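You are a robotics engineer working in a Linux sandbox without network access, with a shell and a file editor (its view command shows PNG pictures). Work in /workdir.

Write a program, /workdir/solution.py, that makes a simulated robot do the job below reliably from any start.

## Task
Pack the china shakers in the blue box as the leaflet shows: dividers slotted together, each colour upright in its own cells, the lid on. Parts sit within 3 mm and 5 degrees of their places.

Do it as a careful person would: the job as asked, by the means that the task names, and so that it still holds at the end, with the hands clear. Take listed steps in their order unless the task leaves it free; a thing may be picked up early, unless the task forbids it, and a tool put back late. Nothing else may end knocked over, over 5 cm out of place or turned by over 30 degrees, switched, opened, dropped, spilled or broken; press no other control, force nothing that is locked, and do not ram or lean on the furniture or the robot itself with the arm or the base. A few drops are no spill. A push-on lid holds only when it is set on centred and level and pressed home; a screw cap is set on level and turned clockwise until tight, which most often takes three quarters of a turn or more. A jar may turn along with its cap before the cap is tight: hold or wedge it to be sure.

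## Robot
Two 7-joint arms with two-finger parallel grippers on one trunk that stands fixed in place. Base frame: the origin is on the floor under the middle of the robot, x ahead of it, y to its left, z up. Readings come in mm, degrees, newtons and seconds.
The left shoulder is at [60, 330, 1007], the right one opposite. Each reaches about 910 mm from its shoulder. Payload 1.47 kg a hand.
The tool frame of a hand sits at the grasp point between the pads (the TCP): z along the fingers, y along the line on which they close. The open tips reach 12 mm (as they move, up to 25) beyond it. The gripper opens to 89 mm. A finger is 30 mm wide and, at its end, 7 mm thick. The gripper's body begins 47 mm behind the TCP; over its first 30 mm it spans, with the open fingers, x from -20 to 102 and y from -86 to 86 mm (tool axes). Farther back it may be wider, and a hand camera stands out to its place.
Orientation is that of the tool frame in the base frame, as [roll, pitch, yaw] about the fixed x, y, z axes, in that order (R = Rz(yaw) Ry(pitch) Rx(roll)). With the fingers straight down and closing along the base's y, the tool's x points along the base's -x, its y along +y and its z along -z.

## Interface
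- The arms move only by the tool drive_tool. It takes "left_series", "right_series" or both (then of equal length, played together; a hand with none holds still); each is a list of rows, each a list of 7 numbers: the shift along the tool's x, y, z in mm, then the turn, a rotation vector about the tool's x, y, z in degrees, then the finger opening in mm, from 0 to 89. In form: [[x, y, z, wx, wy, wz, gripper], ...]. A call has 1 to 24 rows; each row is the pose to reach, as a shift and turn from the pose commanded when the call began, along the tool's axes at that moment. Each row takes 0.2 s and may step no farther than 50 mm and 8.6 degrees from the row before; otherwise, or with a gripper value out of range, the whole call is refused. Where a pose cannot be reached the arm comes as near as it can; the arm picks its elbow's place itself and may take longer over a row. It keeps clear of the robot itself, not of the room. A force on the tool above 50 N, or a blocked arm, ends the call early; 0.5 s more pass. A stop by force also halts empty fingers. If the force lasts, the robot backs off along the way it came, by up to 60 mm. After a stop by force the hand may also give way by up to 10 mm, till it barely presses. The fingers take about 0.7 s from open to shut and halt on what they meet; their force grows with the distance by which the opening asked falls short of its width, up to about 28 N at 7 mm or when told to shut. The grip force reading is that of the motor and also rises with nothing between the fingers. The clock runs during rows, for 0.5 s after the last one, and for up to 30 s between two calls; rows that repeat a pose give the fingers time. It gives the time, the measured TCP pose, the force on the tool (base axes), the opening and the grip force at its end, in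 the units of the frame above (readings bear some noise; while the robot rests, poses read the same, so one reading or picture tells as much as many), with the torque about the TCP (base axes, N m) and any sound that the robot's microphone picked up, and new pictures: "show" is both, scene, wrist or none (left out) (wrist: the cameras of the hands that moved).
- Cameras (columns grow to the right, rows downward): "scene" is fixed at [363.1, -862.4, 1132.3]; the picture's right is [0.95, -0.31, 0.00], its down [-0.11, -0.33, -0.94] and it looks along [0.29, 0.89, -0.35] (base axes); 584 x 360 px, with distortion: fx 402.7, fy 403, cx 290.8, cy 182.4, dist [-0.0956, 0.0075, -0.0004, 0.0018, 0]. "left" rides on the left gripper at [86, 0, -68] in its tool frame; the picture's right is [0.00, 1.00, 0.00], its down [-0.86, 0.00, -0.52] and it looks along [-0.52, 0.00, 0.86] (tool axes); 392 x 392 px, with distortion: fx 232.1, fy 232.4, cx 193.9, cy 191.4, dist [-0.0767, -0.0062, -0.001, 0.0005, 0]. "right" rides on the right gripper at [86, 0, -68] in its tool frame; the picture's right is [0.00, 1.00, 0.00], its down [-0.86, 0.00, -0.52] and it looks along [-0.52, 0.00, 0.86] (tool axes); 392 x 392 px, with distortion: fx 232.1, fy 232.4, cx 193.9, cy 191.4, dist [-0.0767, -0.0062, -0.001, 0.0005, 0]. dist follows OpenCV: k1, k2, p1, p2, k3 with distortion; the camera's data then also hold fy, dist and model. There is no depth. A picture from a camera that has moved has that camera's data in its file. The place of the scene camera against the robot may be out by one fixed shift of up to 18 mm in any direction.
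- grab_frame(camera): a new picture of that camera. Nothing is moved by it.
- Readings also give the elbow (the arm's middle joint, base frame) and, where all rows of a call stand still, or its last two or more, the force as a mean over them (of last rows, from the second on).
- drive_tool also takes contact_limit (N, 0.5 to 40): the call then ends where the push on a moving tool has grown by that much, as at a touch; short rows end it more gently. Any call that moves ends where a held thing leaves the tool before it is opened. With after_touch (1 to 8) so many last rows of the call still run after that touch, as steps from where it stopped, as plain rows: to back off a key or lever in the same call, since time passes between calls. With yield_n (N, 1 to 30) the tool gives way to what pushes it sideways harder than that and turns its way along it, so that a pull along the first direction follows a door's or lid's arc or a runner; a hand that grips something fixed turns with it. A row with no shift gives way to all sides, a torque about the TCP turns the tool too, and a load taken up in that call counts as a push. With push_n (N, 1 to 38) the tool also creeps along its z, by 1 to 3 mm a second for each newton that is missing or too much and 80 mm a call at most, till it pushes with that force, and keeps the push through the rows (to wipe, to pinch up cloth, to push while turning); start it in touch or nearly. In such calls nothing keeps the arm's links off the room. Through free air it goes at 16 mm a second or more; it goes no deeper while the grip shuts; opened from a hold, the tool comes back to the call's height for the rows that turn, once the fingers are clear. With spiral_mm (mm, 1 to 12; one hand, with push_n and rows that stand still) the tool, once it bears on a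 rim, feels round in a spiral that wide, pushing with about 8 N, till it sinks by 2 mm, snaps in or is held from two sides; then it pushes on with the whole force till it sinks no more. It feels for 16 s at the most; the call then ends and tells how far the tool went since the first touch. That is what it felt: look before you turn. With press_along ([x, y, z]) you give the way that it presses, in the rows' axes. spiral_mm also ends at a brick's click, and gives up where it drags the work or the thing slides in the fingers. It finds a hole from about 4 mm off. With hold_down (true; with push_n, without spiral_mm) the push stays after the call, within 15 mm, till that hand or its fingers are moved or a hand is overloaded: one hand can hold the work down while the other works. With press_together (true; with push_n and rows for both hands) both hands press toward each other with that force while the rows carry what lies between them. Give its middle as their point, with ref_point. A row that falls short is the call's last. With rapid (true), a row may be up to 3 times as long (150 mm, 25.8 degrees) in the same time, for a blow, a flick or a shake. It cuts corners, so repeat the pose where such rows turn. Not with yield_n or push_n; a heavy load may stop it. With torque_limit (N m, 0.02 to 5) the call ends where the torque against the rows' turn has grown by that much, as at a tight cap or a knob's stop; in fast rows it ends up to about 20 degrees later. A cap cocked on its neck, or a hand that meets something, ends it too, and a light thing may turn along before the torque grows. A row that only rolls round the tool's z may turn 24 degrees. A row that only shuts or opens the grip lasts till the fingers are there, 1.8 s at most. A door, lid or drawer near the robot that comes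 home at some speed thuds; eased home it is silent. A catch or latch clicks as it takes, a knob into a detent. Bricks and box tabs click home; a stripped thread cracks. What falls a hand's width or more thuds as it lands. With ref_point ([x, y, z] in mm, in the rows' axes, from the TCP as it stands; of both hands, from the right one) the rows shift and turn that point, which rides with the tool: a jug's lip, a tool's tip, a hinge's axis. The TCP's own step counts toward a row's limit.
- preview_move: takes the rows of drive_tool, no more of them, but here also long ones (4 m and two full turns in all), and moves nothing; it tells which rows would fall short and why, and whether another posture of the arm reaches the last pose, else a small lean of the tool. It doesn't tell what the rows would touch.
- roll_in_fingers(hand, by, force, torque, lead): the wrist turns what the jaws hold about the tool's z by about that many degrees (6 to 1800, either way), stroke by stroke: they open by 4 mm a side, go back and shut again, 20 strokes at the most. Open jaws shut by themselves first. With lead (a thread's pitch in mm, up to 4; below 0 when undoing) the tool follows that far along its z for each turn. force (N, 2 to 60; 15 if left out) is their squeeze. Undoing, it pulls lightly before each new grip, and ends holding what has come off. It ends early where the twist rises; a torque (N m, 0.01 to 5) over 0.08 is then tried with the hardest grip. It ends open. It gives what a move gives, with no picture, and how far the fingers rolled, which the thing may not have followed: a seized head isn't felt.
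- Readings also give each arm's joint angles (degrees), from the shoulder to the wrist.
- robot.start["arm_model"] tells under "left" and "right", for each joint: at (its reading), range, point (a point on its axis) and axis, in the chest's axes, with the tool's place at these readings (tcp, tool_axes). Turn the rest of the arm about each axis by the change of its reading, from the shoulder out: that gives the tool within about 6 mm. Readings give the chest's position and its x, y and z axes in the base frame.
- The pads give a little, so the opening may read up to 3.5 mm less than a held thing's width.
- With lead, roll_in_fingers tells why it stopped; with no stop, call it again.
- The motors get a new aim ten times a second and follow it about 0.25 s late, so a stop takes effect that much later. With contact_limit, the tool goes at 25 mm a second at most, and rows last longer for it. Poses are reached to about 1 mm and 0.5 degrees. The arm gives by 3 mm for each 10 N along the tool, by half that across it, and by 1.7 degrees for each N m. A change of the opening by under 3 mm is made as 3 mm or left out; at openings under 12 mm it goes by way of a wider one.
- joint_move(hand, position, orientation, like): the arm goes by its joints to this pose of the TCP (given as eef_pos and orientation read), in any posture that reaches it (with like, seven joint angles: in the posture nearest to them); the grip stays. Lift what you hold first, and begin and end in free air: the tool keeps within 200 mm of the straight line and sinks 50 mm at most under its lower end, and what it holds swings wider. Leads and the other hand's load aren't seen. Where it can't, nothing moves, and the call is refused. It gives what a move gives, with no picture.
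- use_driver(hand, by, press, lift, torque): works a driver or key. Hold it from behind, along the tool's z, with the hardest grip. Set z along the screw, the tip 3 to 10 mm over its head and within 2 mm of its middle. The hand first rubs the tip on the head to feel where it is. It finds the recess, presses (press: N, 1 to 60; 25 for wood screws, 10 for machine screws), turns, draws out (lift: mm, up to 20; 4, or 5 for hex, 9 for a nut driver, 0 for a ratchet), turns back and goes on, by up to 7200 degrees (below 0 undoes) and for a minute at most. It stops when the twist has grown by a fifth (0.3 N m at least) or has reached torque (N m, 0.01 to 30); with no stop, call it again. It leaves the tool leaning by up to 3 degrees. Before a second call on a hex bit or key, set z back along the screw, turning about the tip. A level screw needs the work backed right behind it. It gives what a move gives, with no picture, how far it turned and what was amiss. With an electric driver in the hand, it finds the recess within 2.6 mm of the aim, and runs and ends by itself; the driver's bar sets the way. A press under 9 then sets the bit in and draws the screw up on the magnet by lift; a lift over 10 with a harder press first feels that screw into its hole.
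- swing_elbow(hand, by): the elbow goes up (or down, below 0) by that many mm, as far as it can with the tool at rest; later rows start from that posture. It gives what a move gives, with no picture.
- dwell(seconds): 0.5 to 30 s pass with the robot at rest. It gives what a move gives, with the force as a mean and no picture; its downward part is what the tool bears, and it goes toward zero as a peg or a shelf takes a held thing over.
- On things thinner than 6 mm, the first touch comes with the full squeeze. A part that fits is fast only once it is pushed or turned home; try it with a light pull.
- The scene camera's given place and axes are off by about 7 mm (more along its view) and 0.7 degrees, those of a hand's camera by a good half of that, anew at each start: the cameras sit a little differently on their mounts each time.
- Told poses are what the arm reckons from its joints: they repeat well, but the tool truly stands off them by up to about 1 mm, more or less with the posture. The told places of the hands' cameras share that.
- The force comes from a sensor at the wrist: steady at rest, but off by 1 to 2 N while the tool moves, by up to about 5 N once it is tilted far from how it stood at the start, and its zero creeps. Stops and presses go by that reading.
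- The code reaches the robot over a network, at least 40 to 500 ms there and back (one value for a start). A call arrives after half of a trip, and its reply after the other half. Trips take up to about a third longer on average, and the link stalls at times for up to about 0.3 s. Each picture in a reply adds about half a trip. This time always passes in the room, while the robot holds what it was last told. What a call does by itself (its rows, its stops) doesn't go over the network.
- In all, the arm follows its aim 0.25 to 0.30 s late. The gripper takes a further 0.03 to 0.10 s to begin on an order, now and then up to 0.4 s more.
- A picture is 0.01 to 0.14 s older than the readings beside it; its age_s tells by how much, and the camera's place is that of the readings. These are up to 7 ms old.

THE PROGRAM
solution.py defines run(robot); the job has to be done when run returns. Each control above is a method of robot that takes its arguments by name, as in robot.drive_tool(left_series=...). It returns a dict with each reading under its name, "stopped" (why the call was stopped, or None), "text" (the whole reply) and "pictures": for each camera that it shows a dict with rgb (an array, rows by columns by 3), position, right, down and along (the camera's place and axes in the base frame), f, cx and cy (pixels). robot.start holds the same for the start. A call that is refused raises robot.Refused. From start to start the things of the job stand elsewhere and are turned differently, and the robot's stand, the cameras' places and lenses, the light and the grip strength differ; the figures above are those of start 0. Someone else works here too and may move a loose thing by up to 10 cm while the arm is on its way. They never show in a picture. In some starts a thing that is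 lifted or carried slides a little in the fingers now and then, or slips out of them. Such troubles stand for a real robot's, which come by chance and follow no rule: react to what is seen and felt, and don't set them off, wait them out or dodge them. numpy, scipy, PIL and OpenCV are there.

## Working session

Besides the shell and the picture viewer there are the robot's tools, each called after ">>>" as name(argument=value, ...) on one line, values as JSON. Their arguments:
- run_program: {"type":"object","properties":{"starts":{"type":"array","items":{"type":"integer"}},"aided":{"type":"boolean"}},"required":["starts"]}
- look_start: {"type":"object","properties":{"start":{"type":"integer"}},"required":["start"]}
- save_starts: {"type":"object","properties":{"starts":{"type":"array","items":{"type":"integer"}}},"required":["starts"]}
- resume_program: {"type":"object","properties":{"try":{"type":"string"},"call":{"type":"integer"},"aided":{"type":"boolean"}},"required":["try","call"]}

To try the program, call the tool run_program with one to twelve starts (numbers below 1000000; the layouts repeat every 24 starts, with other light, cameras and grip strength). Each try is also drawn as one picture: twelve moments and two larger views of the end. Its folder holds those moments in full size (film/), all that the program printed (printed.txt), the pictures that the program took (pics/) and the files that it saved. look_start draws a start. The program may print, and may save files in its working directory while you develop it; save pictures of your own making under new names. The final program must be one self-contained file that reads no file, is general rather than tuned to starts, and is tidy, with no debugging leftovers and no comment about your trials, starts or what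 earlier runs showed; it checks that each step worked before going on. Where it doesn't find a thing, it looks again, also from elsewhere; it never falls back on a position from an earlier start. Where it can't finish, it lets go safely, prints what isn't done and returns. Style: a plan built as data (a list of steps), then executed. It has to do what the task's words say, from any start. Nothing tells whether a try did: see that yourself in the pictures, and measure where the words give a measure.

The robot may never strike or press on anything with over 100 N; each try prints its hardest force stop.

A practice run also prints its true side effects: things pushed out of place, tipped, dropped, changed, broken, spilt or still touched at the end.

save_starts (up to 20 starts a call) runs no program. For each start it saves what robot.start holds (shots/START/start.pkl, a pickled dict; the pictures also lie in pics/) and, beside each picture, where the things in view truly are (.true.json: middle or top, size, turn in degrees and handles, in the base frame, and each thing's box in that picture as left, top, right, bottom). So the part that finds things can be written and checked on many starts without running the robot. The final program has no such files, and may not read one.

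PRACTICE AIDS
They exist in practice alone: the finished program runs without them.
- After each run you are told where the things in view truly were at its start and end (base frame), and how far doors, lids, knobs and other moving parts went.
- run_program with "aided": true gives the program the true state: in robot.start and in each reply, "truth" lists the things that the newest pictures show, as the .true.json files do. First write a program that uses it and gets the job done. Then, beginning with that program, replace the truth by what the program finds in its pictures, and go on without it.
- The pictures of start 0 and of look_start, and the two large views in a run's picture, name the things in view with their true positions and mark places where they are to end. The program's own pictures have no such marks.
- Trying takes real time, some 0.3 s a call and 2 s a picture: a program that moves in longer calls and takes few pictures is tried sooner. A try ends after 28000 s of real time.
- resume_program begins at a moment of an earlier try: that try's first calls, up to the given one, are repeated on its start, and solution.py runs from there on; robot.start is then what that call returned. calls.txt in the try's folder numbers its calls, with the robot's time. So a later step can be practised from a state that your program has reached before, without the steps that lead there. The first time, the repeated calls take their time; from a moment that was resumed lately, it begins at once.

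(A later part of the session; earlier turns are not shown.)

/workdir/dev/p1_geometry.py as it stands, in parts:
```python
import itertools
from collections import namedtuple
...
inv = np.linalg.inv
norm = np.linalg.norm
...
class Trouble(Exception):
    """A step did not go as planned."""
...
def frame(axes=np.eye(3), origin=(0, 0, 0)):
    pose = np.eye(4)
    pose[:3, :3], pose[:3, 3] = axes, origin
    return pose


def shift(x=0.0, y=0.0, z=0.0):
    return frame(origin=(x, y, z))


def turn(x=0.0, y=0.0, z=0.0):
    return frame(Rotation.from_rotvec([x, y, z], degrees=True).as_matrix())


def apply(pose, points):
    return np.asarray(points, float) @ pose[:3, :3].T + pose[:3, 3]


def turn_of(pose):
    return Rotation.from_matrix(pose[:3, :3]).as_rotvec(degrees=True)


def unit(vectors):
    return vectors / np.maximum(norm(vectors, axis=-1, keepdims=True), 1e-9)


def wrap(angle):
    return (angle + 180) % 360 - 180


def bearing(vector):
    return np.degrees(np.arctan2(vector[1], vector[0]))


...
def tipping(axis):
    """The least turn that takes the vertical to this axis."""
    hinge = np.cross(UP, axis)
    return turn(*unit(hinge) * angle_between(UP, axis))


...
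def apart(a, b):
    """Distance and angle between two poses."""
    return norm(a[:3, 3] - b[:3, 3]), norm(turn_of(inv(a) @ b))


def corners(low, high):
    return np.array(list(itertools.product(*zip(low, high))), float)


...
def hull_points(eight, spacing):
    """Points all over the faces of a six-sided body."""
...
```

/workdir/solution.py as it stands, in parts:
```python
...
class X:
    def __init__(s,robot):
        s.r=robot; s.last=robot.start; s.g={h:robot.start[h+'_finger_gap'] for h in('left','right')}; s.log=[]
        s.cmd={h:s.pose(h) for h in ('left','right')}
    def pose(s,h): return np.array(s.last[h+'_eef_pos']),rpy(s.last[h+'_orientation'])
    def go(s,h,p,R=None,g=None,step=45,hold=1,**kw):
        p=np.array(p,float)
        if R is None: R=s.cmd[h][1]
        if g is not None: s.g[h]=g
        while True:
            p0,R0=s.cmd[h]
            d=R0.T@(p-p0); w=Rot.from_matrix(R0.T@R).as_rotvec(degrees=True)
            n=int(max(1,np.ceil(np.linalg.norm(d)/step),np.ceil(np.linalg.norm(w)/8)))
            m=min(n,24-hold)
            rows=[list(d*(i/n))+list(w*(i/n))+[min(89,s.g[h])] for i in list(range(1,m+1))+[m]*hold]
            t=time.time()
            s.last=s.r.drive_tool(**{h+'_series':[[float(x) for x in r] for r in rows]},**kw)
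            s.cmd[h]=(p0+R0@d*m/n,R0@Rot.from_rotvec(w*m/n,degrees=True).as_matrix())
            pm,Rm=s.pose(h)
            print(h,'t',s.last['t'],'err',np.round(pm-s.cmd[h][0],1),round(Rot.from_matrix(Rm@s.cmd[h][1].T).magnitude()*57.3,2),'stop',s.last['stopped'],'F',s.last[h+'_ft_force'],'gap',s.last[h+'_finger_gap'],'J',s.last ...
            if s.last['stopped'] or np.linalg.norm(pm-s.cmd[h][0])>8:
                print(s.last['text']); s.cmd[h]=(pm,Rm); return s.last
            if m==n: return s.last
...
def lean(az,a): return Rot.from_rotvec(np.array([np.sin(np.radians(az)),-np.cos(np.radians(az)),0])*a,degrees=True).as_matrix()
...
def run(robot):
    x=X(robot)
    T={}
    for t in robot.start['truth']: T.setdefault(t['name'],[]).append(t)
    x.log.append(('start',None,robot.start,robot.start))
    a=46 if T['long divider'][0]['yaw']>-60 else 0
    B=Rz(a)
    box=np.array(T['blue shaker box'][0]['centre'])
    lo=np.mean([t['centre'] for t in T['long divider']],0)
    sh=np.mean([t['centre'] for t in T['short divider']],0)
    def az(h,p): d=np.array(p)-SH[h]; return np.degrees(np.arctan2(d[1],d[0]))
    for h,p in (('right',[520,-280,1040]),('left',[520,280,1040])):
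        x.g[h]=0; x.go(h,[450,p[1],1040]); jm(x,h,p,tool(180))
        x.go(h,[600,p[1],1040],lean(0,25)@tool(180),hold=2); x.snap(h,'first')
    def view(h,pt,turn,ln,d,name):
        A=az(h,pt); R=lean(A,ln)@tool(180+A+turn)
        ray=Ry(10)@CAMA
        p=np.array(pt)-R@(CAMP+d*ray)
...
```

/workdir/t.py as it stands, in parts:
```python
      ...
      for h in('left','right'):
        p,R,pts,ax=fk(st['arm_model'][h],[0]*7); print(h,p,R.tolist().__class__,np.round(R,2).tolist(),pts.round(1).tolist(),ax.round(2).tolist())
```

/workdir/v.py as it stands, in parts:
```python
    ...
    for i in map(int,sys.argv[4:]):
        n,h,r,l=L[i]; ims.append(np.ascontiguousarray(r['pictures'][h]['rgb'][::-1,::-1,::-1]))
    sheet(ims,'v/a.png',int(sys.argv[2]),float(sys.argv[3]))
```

View /workdir/v/a.png

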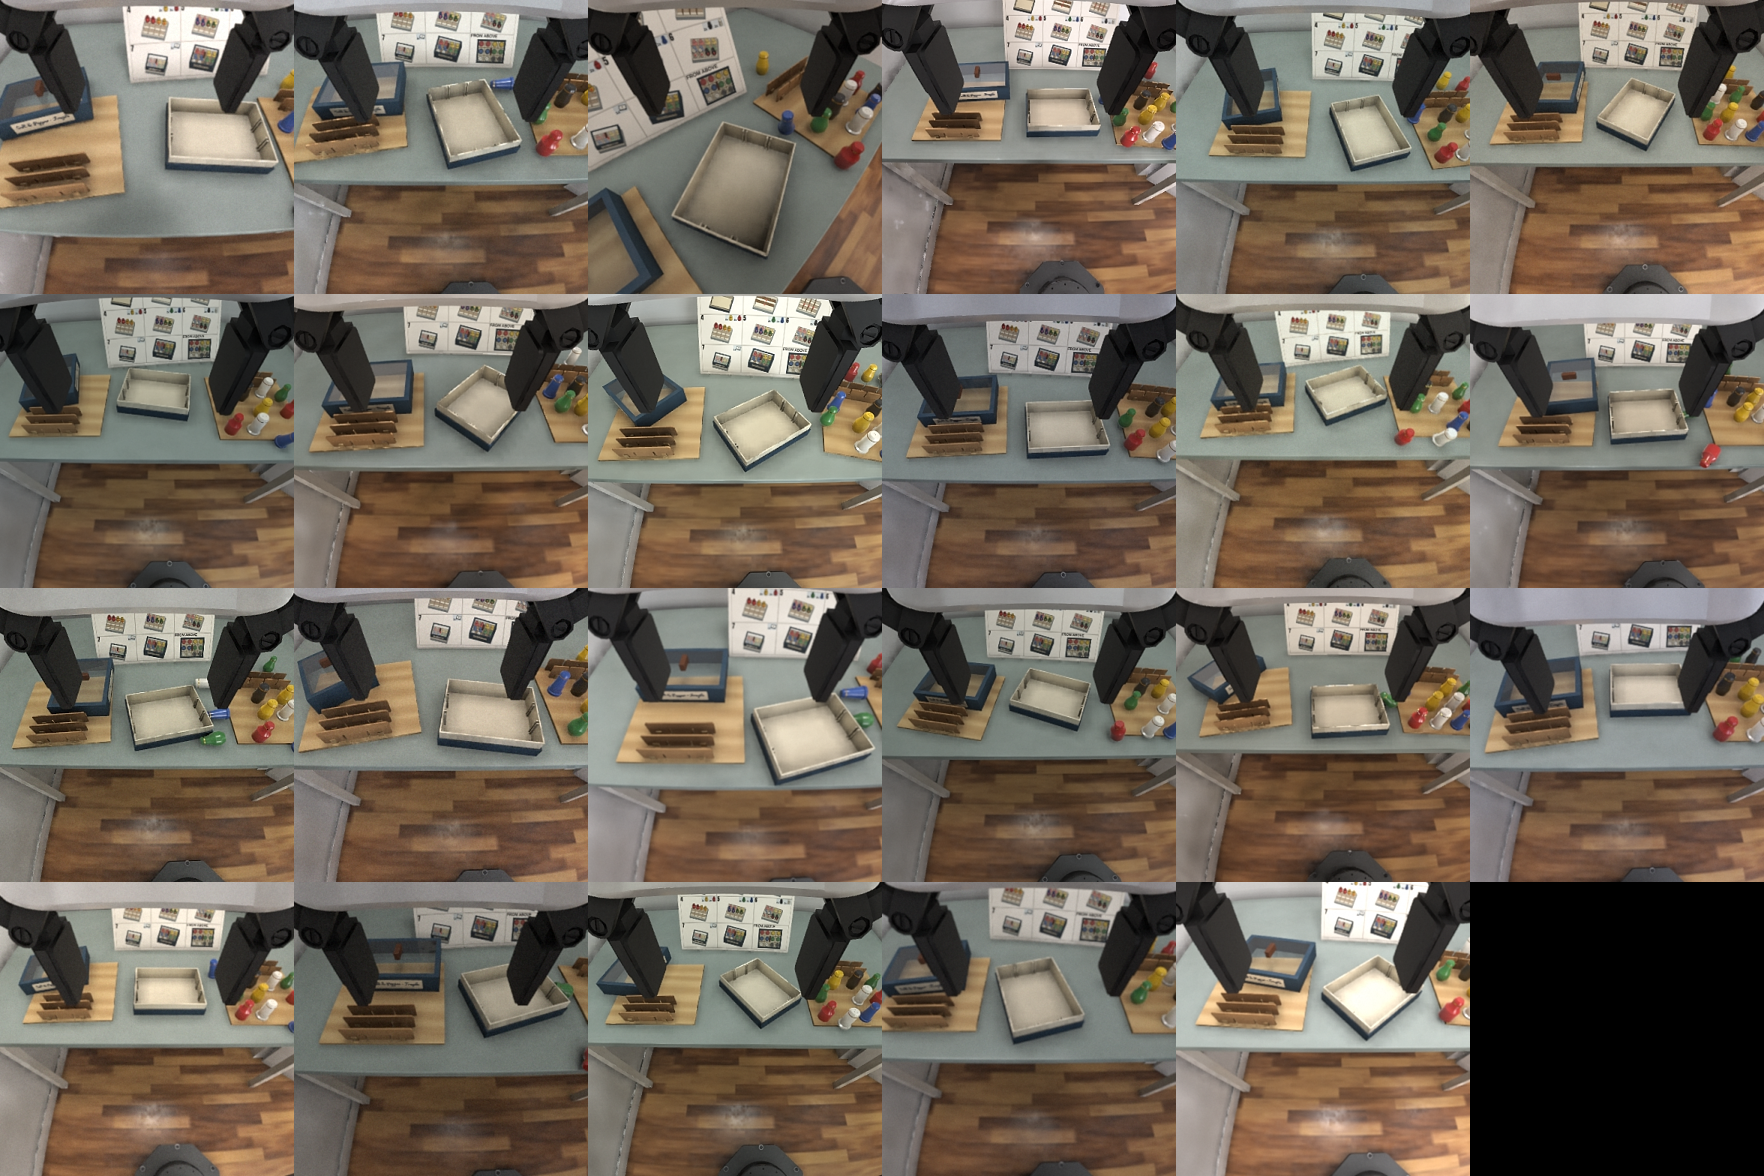

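```bash
cd /workdir; cat > dev/p3_hand.py <<'E'


# --------------------------------------------------------------------------
# The hands
# --------------------------------------------------------------------------

FINGERS_DOWN = turn(x=180)
WRIST_BEHIND, WRIST_OFFSET, ARM_SPAN = 247.0, 76.0, 641.0
MAX_SPIN = 160.0


def tool_pose(position, yaw, lean=(0, 0)):
    """Fingers down, camera towards `yaw`, then tipped so that they point towards `lean` (x, y degrees)."""
    return shift(*position) @ turn(lean[1], -lean[0]) @ turn(z=yaw) @ FINGERS_DOWN


def lean_and_yaw(pose):
    tipped = tipping(-pose[:3, 2])
    x, y, _ = turn_of(tipped)
    return np.array([-y, x]), bearing(tipped[:3, :3].T @ pose[:3, 0])


def tip_depth(gap):
    """How far the finger tips reach beyond the TCP."""
    return np.sqrt(55.0 ** 2 - (gap / 2 - 9) ** 2) - 30


def gripper_parts(gap):
    """The gripper as six-sided bodies in the tool frame: fingers and housing first, then the rest."""
    def body(low, high):
        return np.array([(level[0][i], level[1][j], level[2]) for i in (0, 1) for j in (0, 1) for level in (low, high)], float)
    g, tip = gap / 2, tip_depth(gap)
    finger = [corners((-15, g, tip - 10), (15, g + 7, tip)),
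              corners((-15, g, tip - 46), (15, g + 14, tip - 10)),
              body(((-14, 14), (g + 1, g + 17), tip - 42), ((-14, 14), (min(g + 1, 30), g + 53 - g / 6), tip - 72)),
              corners((-10, 45, tip - 90), (10, g + 53 - g / 6, tip - 72))]
    housing = body(((-21, 31), (-54, 54), -47), ((-38, 38), (-52, 52), -155))
    return finger + [part * (1, -1, 1) for part in finger] + [housing], [
        corners((72, -16, -103), (112, 16, -66)), corners((-57, -20, -123), (-30, 20, -83)),
        body(((70, 90), (-6, 6), -90), ((30, 50), (-6, 6), -130)), corners((-40, -50, -290), (40, 50, -155))]


@functools.lru_cache(None)
def gripper_skin(gap):
    near, rest = gripper_parts(gap)
    return np.vstack([hull_points(part, 6 if part[:, 2].max() > -30 else 16) for part in near + rest])


class Hand:
    """One arm with its gripper and camera."""

    def __init__(self, robot, side):
        self.robot, self.side = robot, side
        start = robot.start
        chest = frame(np.array(start['chest axes']).T, start['chest position'])
        self.shoulder = apply(chest, start['arm_model'][side]['point'][0])
        self.sense = np.sign(start['arm_model'][side]['axis'][0][2])
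        self.read(start)
        self.order = min(self.gap, 89.0)
        self.mount = inv(self.pose) @ camera_pose(start['pictures'][side])
        self.fix = np.eye(4)
        self.fix_weight = np.diag([1 / 4.0] * 3 + [1 / 0.45] * 3) ** 2
        self.calibrated = False
        self.balance = None
        self.load, self.grip = None, None

    def read(self, reply):
        side = self.side
        axes = Rotation.from_euler('xyz', reply[side + '_orientation'], degrees=True).as_matrix()
        self.pose = frame(axes, reply[side + '_eef_pos'])
        self.gap = reply[side + '_finger_gap']
        self.force = np.array(reply[side + '_ft_force'])
        self.joints = reply[side + '_joint angles']
        self.reply = reply

    def look(self):
        return View(self, self.robot.grab_frame(camera=self.side)['pictures'][self.side])

    def wrist(self, pose):
        """Where the wrist's centre is with the arm as little stretched as it can be."""
        back = apply(pose, (0, 0, -WRIST_BEHIND))
        home = self.shoulder - back
        return back + WRIST_OFFSET * unit(home - pose[:3, 2] * (home @ pose[:3, 2]))

    def slack(self, pose):
        """Millimetres of reach to spare."""
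        return ARM_SPAN - norm(self.wrist(pose) - self.shoulder)

    def spin(self, pose):
        """The tool's yaw against the arm's own direction: about what the last joint has to turn."""
        return wrap(lean_and_yaw(pose)[1] - bearing(pose[:3, 3] - self.shoulder))

    def reaches(self, pose, spare=0.0):
        return (self.slack(pose) >= spare and abs(self.spin(pose)) <= MAX_SPIN
                and norm(self.wrist(pose) - self.shoulder) > 230)

    def way(self, start, goal, step=48.0, twist=8.0):
        """Poses along a straight line, turning the way that the last joint allows."""
        ends = []
        for pose in (start, goal):
            ends.append(np.r_[pose[:3, 3], lean_and_yaw(pose)[0], self.spin(pose) + bearing(pose[:3, 3] - self.shoulder)])
        change = ends[1] - ends[0]
        if abs(wrap(change[5])) < 20:
            change[5] = wrap(change[5])
        count = int(np.ceil(max(norm(change[:3]) / step, norm(change[3:]) / twist, 1)))
        states = ends[0] + np.outer(np.arange(1, count + 1) / count, change)
        return [tool_pose(state[:3], state[5], state[3:5]) for state in states]

    def route(self, goals, step=48.0, twist=8.0):
        return [pose for a, b in zip([self.pose] + goals, goals) for pose in self.way(a, b, step, twist)]

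    def rows(self, start, poses):
        steps = [inv(start) @ pose for pose in poses]
        return [[float(value) for value in (*step[:3, 3], *turn_of(step), self.order)] for step in steps]

    def drive(self, poses, **options):
        """Play the poses; tells why the arm was stopped, if it was."""
        start = self.pose
        while poses:
            count = min(len(poses), 24)
            while count > 1 and max(apart(start, pose)[1] for pose in poses[:count]) > 165:
                count -= 1
            self.read(self.robot.drive_tool(**{self.side + '_series': self.rows(start, poses[:count])}, **options))
            if self.reply['stopped']:
                return self.reply['stopped']
            start, poses = poses[count - 1], poses[count:]
            if poses and (apart(start, self.pose)[0] > 10 or apart(start, self.pose)[1] > 5):
                return 'fell short'
        return None

    def move(self, *goals, step=48.0, gap=None):
        """Go through free air, and check the arrival."""
        if gap is not None:
            self.order = float(gap)
        stopped = self.drive(self.route(list(goals), step) + [goals[-1]])
        distance, angle = apart(self.pose, goals[-1])
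        if stopped or distance > 6 or angle > 3:
            raise Trouble(f'the {self.side} hand did not arrive ({stopped or f"{distance:.0f} mm, {angle:.0f} degrees off"})')

    def settle(self, goal, within=0.3, angle=0.15):
        """Take out what is left of the error of a move."""
        for _ in range(3):
            off = apart(self.pose, goal)
            if off[0] <= within and off[1] <= angle:
                break
            self.move(goal)

    def open_to(self, gap):
        self.order = float(gap)
        self.drive([self.pose])

    def repose(self, goal):
        """Go to a pose by the joints, into the plain elbow-up posture."""
        heading = bearing(goal[:3, 3] - self.shoulder)
        like = [self.sense * heading, 10, 0, 95, 0, 75, -self.sense * self.spin(goal)]
        angles = Rotation.from_matrix(goal[:3, :3]).as_euler('xyz', degrees=True)
        self.read(self.robot.joint_move(hand=self.side, position=goal[:3, 3].tolist(), orientation=angles.tolist(),
                                        like=[float(angle) for angle in like]))
E
sed -i 's/^import itertools/import functools\nimport itertools/' dev/p1_geometry.py
cat > dev/p2_view.py <<'E'


def camera_pose(picture):
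    axes = np.array([picture['right'], picture['down'], picture['along']], float).T
    return frame(Rotation.from_matrix(axes).as_matrix(), picture['position'])


class View:
    def __init__(self, hand, picture):
        self.picture = picture
E
cat > dev/x1.py <<'E'
import pickle,time
def polar(a,r): return r*np.array([np.cos(np.radians(a)),np.sin(np.radians(a))])
def run(robot):
    LOG=[('start',None,robot.start,robot.start)]
    H={s:Hand(robot,s) for s in ('left','right')}
    T={}
    for t in robot.start['truth']: T.setdefault(t['name'],[]).append(t)
    a=46 if T['long divider'][0]['yaw']>-60 else 0
    B=turn(z=a)[:3,:3]
    box=np.array(T['blue shaker box'][0]['centre'])
    lo=np.mean([t['centre'] for t in T['long divider']],0)
    sh=np.mean([t['centre'] for t in T['short divider']],0)
    out=open('dbg.txt','w')
    def snap(h,name):
        r=robot.grab_frame(camera=h.side); LOG.append((name,h.side,r,h.reply)); print(name,h.joints,file=out)
    def park(h): return tool_pose((430,h.shoulder[1]*1.3,1060),0)
    for h in H.values():
        h.order=0.; h.repose(tool_pose((470,h.shoulder[1]*0.9,1050),0))
        h.move(tool_pose((600,h.shoulder[1]*.8,1040),0,(25,0))); snap(h,'first'); h.move(park(h))
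    def view(h,pt,spin,ln,d,name):
        A=bearing(pt-h.shoulder); R=tool_pose((0,0,0),A+spin,polar(A,ln))
        ray=h.mount[:3,:3]@unit(np.array([0,-.2,1]))
        P=shift(*(pt-R[:3,:3]@(h.mount[:3,3]+d*ray)))@R
        while h.slack(P)<10: P=shift(*unit(h.shoulder-P[:3,3])*[5,5,0])@P
        try: h.move(P)
        except Trouble as e: print(e)
        snap(h,name)
    c=lo+B@[-100,0,0]
    h=H['right'] if a==0 else H['left']
    for pt,sp,ln in ((c+B@[0,-80,0],-100,20),(c+B@[0,-60,0],0,20),(c+B@[120,0,0],0,35),(c+B@[-40,110,0],0,20),(c+B@[40,40,0],100,20)):
        view(h,pt,sp,ln,310,'shak')
    if a==0:
        for sp in (100,0,-100): view(h,box,sp,25,270,'box')
        h.move(park(h))
    h=H['left']
    for sp in (100,0,-100): view(h,box,sp,12,260,'box')
    for pt,sp,ln in ((sh+B@[60,0,0],-120,5),(sh+B@[60,0,0],0,20),(sh+B@[160,30,0],0,30),(sh+B@[150,30,0],120,15)):
        view(h,pt,sp,ln,300,'lid')
    h.move(tool_pose((600,300,1000),0))
    g=h.pose
    for d in ((0.3,0,0,0),(0,0.3,0,0),(0,0,0,0.2),(1,1,1,0),(30,30,30,10)):
        g=shift(*d[:3])@g@turn(z=d[3])
        for k in range(3):
            h.move(g); e=inv(g)@h.pose; print(d,np.round(e[:3,3],2),np.round(turn_of(e),2),file=out)
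    for p in ([100,0,0,0,0,0,20],[500,0,0,0,0,0,20]):
        r=robot.preview_move(left_series=[p,[0,0,0,0,0,170,20],[0,0,0,0,0,250,20]]); print(r,file=out)
    pickle.dump(LOG,open('log.pkl','wb'))
E
cat dev/p1_geometry.py dev/p2_view.py dev/p3_hand.py dev/x1.py > solution.py
```

```text
(no output)
```

>>> run_program(starts=[2,12], aided=true)

```text
start 2: the program ran to its end; ended at 75 s after 51 calls; force stops 0; side effects: none; picture: runs/009_start2/film.png
truly, at the start (base frame, mm): blue shaker box middle [465.0, 467.0, 763.0], turned 159.0 degrees; long divider middle [752.0, 307.0, 768.0], turned -44.0 degrees; long divider middle [775.0, 330.0, 768.0], turned -44.0 degrees; short divider middle [181.0, 605.0, 768.0], turned -48.0 degrees; short divider middle [204.0, 625.0, 768.0], turned -48.0 degrees; short divider middle [226.0, 645.0, 768.0], turned -48.0 degrees; red china shaker middle [739.0, 151.0, 779.0], turned -44.0 degrees; red china shaker middle [512.0, 251.0, 779.0], turned -51.0 degrees; yellow china shaker middle [748.0, 261.0, 779.0], turned -131.0 degrees; yellow china shaker middle [825.0, 399.0, 771.0], turned -33.0 degrees; blue china shaker middle [647.0, 151.0, 779.0], turned -44.0 degrees; blue china shaker middle [596.0, 365.0, 775.0], turned 51.0 degrees; green china shaker middle [597.0, 289.0, 779.0], turned -44.0 degrees; green china shaker middle [801.0, 181.0, 779.0], turned 48.0 degrees; white china shaker middle [599.0, 197.0, 779.0], turned -44.0 degrees; white china shaker middle [691.0, 197.0, 779.0], turned -44.0 degrees
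truly, at the end (base frame, mm): blue shaker box middle [465.0, 467.0, 763.0], turned 159.0 degrees; long divider middle [752.0, 307.0, 768.0], turned -44.0 degrees; long divider middle [775.0, 330.0, 768.0], turned -44.0 degrees; short divider middle [181.0, 605.0, 768.0], turned -48.0 degrees; short divider middle [204.0, 625.0, 768.0], turned -48.0 degrees; short divider middle [226.0, 645.0, 768.0], turned -48.0 degrees; red china shaker middle [739.0, 151.0, 779.0], turned -44.0 degrees; red china shaker middle [512.0, 251.0, 779.0], turned -51.0 degrees; yellow china shaker middle [748.0, 261.0, 779.0], turned -131.0 degrees; yellow china shaker middle [825.0, 399.0, 771.0], turned -33.0 degrees; blue china shaker middle [647.0, 151.0, 779.0], turned -44.0 degrees; blue china shaker middle [596.0, 365.0, 775.0], turned 51.0 degrees; green china shaker middle [597.0, 289.0, 779.0], turned -44.0 degrees; green china shaker middle [801.0, 181.0, 779.0], turned 48.0 degrees; white china shaker middle [599.0, 197.0, 779.0], turned -44.0 degrees; white china shaker middle [691.0, 197.0, 779.0], turned -44.0 degrees

start 12: the program ran to its end; ended at 91 s after 57 calls; force stops 0; side effects: none; picture: runs/009_start12/film.png
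truly, at the start (base frame, mm): blue shaker box middle [632.0, 154.0, 763.0], turned -77.0 degrees; long divider middle [765.0, -170.0, 768.0], turned -90.0 degrees; long divider middle [798.0, -170.0, 768.0], turned -90.0 degrees; short divider middle [554.0, 439.0, 768.0], turned -85.0 degrees; short divider middle [584.0, 442.0, 768.0], turned -85.0 degrees; short divider middle [614.0, 444.0, 768.0], turned -85.0 degrees; red china shaker middle [862.0, -148.0, 771.0], turned 94.0 degrees; red china shaker middle [569.0, -98.0, 779.0], turned -15.0 degrees; yellow china shaker middle [707.0, -227.0, 779.0], turned 4.0 degrees; yellow china shaker middle [644.0, -137.0, 779.0], turned -90.0 degrees; blue china shaker middle [530.0, -209.0, 775.0], turned -28.0 degrees; blue china shaker middle [642.0, 8.0, 755.0], turned -167.0 degrees; green china shaker middle [557.0, 38.0, 756.0], turned -169.0 degrees; green china shaker middle [869.0, -243.0, 771.0], turned 14.0 degrees; white china shaker middle [769.0, 21.0, 757.0], turned -158.0 degrees; white china shaker middle [644.0, -203.0, 779.0], turned -90.0 degrees
truly, at the end (base frame, mm): blue shaker box middle [632.0, 154.0, 763.0], turned -77.0 degrees; long divider middle [765.0, -170.0, 768.0], turned -90.0 degrees; long divider middle [798.0, -170.0, 768.0], turned -90.0 degrees; short divider middle [554.0, 439.0, 768.0], turned -85.0 degrees; short divider middle [584.0, 442.0, 768.0], turned -85.0 degrees; short divider middle [614.0, 444.0, 768.0], turned -85.0 degrees; red china shaker middle [862.0, -148.0, 771.0], turned 94.0 degrees; red china shaker middle [569.0, -98.0, 779.0], turned -15.0 degrees; yellow china shaker middle [707.0, -227.0, 779.0], turned 4.0 degrees; yellow china shaker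 middle [644.0, -137.0, 779.0], turned -90.0 degrees; blue china shaker middle [530.0, -209.0, 775.0], turned -28.0 degrees; blue china shaker middle [642.0, 8.0, 755.0], turned -167.0 degrees; green china shaker middle [557.0, 38.0, 756.0], turned -169.0 degrees; green china shaker middle [869.0, -243.0, 771.0], turned 14.0 degrees; white china shaker middle [769.0, 21.0, 757.0], turned -158.0 degrees; white china shaker middle [644.0, -203.0, 779.0], turned -90.0 degrees
```

```bash
cd /workdir && ls -la . dev runs && cat dev/p1_geometry.py
```

```text
.:
total 68
drwxr-xr-x  8 agent agent  4096 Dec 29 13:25 .
drwxr-xr-x 22 root  root   4096 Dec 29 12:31 ..
drwxr-xr-x  2 agent agent  4096 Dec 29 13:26 dev
-rw-r--r--  1 agent agent  1784 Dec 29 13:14 meas.py
drwxr-xr-x  2 agent agent  4096 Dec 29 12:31 pics
drwxr-xr-x 12 agent agent  4096 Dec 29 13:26 runs
drwxr-xr-x 25 agent agent  4096 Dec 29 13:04 shots
-rw-r--r--  1 agent agent 18248 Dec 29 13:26 solution.py
drwxr-xr-x  3 agent agent  4096 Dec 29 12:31 start0
-rw-r--r--  1 agent agent   948 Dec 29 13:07 t.py
drwxr-xr-x  2 agent agent  4096 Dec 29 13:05 v
-rw-r--r--  1 agent agent   587 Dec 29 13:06 v.py

dev:
total 40
drwxr-xr-x 2 agent agent 4096 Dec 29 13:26 .
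drwxr-xr-x 8 agent agent 4096 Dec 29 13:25 ..
-rw-r--r-- 1 agent agent 8409 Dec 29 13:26 p1_geometry.py
-rw-r--r-- 1 agent agent  274 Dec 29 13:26 p2_view.py
-rw-r--r-- 1 agent agent 7182 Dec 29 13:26 p3_hand.py
-rw-r--r-- 1 agent agent 2383 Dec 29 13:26 x1.py
-rw-r--r-- 1 agent agent 3087 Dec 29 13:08 xlib.py

runs:
total 48
drwxr-xr-x 12 agent agent 4096 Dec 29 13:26 .
drwxr-xr-x  8 agent agent 4096 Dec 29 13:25 ..
drwxr-xr-x  3 agent agent 4096 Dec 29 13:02 002_start1
drwxr-xr-x  4 agent agent 4096 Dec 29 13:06 004_start0
drwxr-xr-x  4 agent agent 4096 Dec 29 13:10 005_start0
drwxr-xr-x  4 agent agent 4096 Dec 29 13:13 006_start13
drwxr-xr-x  4 agent agent 4096 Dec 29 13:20 007_start13
drwxr-xr-x  4 agent agent 4096 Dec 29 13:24 008_start0
drwxr-xr-x  4 agent agent 4096 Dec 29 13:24 008_start11
drwxr-xr-x  4 agent agent 4096 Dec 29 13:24 008_start2
drwxr-xr-x  4 agent agent 4096 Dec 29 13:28 009_start12
drwxr-xr-x  4 agent agent 4096 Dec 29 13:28 009_start2
import functools
import itertools
from collections import namedtuple

import cv2
import numpy as np
from scipy import ndimage
from scipy.spatial.transform import Rotation

inv = np.linalg.inv
norm = np.linalg.norm
UP = np.array([0.0, 0.0, 1.0])


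class Trouble(Exception):
    """A step did not go as planned."""


# --------------------------------------------------------------------------
# Poses: 4 x 4 matrices in mm, angles in degrees
# --------------------------------------------------------------------------

def frame(axes=np.eye(3), origin=(0, 0, 0)):
    pose = np.eye(4)
    pose[:3, :3], pose[:3, 3] = axes, origin
    return pose


def shift(x=0.0, y=0.0, z=0.0):
    return frame(origin=(x, y, z))


def turn(x=0.0, y=0.0, z=0.0):
    return frame(Rotation.from_rotvec([x, y, z], degrees=True).as_matrix())


def apply(pose, points):
    return np.asarray(points, float) @ pose[:3, :3].T + pose[:3, 3]


def turn_of(pose):
    return Rotation.from_matrix(pose[:3, :3]).as_rotvec(degrees=True)


def unit(vectors):
    return vectors / np.maximum(norm(vectors, axis=-1, keepdims=True), 1e-9)


def wrap(angle):
    return (angle + 180) % 360 - 180


def bearing(vector):
    return np.degrees(np.arctan2(vector[1], vector[0]))


def angle_between(a, b):
    return np.degrees(np.arccos(np.clip(unit(a) @ unit(b), -1, 1)))


def tipping(axis):
    """The least turn that takes the vertical to this axis."""
    hinge = np.cross(UP, axis)
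    return turn(*unit(hinge) * angle_between(UP, axis))


def raised(pose, height):
    return shift(z=height) @ pose


def apart(a, b):
    """Distance and angle between two poses."""
    return norm(a[:3, 3] - b[:3, 3]), norm(turn_of(inv(a) @ b))


def corners(low, high):
    return np.array(list(itertools.product(*zip(low, high))), float)


# --------------------------------------------------------------------------
# Shapes: each gives distances, what it hides, and the outline to look for
# --------------------------------------------------------------------------

Outline = namedtuple('Outline', 'points tangents inward tones')


class Blocks:
    """A shape made of blocks.  Each edge is (from, to, way into its face,
    normal of that face, normal of the next face if only seen as a silhouette, tone)."""

    def __init__(self, blocks, edges=(), spacing=5.0):
        self.low, self.high = (np.array(side, float) for side in zip(*blocks))
        self.middle = (self.low.min(0) + self.high.max(0)) / 2
        self.radius = norm(self.high.max(0) - self.middle)
        rows, self.tones = [], []
        for start, end, inward, facing, beyond, tone in edges:
            count = max(2, int(norm(end - start) / spacing))
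            for part in (np.arange(count) + 0.5) / count:
                rows.append([start + part * (end - start), unit(end - start), inward, facing, beyond])
                self.tones.append(tone)
        self.edges, self.tones = np.array(rows, float).reshape(-1, 5, 3), np.array(self.tones)

    def distance(self, points):
        beyond = np.maximum(self.low - points[:, None], points[:, None] - self.high)
        return (norm(np.maximum(beyond, 0), axis=2) + np.minimum(beyond.max(2), 0)).min(1)

    def hides(self, points, eye):
        rays = points - eye
        rays = np.where(np.abs(rays) < 1e-6, 1e-6, rays)[:, None]
        a, b = (self.low + 0.2 - eye) / rays, (self.high - 0.2 - eye) / rays
        enter, leave = np.minimum(a, b).max(2), np.maximum(a, b).min(2)
        return ((enter < leave) & (enter < 1) & (leave > 0)).any(1)

    def outline(self, eye):
        points, tangents, inward, facing, beyond = self.edges.transpose(1, 0, 2)
        sight = unit(eye - points)
        seen = ((sight * facing).sum(1) > 0.1) & ((sight * beyond).sum(1) <= 0)
        seen[seen] = ~self.hides(points[seen] + 0.3 * facing[seen], eye)
        return Outline(points[seen], tangents[seen], inward[seen], self.tones[seen])

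    def skin(self, spacing):
        return np.vstack([hull_points(corners(low, high), spacing) for low, high in zip(self.low, self.high)])


def face_edges(low, high, axis, side, tone, silhouette=True, hole=False):
    """The four edges of one face of a block, or of a hole in a face."""
    axes, ends = np.eye(3), np.array([low, high], float)
    edges = []
    for across, end in itertools.product([k for k in range(3) if k != axis], (0, 1)):
        start, stop = ends.copy()
        start[axis] = stop[axis] = ends[side, axis]
        start[across] = stop[across] = ends[end, across]
        outward = axes[across] * (2 * end - 1)
        edges.append((start, stop, outward if hole else -outward, axes[axis] * (2 * side - 1),
                      outward * silhouette, tone))
    return edges


def block_edges(low, high, tone):
    return [edge for axis in range(3) for side in (0, 1) for edge in face_edges(low, high, axis, side, tone)]


def hull_points(eight, spacing):
    """Points all over the faces of a six-sided body."""
    body = eight.reshape(2, 2, 2, 3)
    counts = [2 + int(norm(np.diff(body, axis=k), axis=-1).max() / spacing) for k in range(3)]
    grid = np.stack(np.meshgrid(*[np.linspace(0, 1, n) for n in counts], indexing='ij'), -1).reshape(-1, 3)
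    grid = grid[((grid == 0) | (grid == 1)).any(1)]
    a, b, c = np.stack([1 - grid, grid], -1).transpose(1, 0, 2)
    return np.einsum('ni,nj,nk,ijkd->nd', a, b, c, body)


class Turned:
    """A shape that is round about its z, given by (height, radius) from the foot up."""

    def __init__(self, tone, profile):
        self.tone = tone
        self.z, self.r = np.array(profile, float).T
        self.height = self.z[-1]
        self.middle = UP * self.height / 2
        self.radius = np.hypot(self.r, self.z - self.height / 2).max()
        slopes = unit(np.stack([np.diff(self.z), -np.diff(self.r)], 1))
        self.normals = np.vstack([[0, -1], slopes, [0, 1]])

    def width_at(self, z):
        return np.interp(z, self.z, self.r)

    def distance(self, points):
        z = points[..., 2]
        side = np.hypot(points[..., 0], points[..., 1]) - self.width_at(z)
        end = np.maximum(-z, z - self.height)
        return np.hypot(np.maximum(side, 0), np.maximum(end, 0)) + np.minimum(np.maximum(side, end), 0)

    def pierced(self, points, eye, beyond):
        rays = unit(points - eye)
        depths = (rays @ (self.middle - eye))[:, None] + np.linspace(-self.radius, self.radius, 41)
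        inside = self.distance(eye + depths[..., None] * rays[:, None]) < -0.3
        return (inside & (beyond | (depths < norm(points - eye, axis=1)[:, None]))).any(1)

    def hides(self, points, eye):
        return self.pierced(points, eye, False)

    def outline(self, eye):
        far, towards = max(np.hypot(*eye[:2]), 1e-6), np.arctan2(eye[1], eye[0])
        rows = []
        ring = np.radians(np.arange(4, 360, 8)) + towards
        for k, (z, r) in enumerate(zip(self.z, self.r)):
            below, above = self.normals[k], self.normals[k + 1]
            sight = np.stack([far * np.cos(ring - towards) - r, np.full(len(ring), eye[2] - z)], 1)
            if below[0] * above[1] > below[1] * above[0]:
                rim = (sight @ below) * (sight @ above) < 0
                rows += [(a, r, z, 1, 0, 0, *unit(below + above)) for a in ring[rim]]
            if k + 1 < len(self.z):
                cosine = (r - above[1] * (eye[2] - z) / above[0]) / far
                heights = np.arange(z + 1, self.z[k + 1] - 0.5, 2.0) if abs(cosine) < 1 else ()
                rows += [(towards + side * np.arccos(cosine), self.width_at(h), h, 0, -above[1], above[0], *above)
                         for h in heights for side in (-1, 1)]
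        a, r, z, t_round, t_out, t_up, n_out, n_up = np.array(rows).reshape(-1, 8).T[..., None]
        out = np.hstack([np.cos(a), np.sin(a), 0 * a])
        points = r * out + z * UP
        tangents = t_round * np.cross(UP, out) + t_out * out + t_up * UP
        seen = ~self.pierced(points, eye, True)
        return Outline(points[seen], tangents[seen], -(n_out * out + n_up * UP)[seen],
                       np.full(seen.sum(), self.tone))

    def skin(self, spacing):
        heights = np.union1d(self.z, np.arange(0, self.height, spacing))
        ring = np.linspace(0, 2 * np.pi, int(120 / spacing), endpoint=False)
        return np.array([(r * np.cos(a), r * np.sin(a), z) for z, r in zip(heights, self.width_at(heights)) for a in ring])
```

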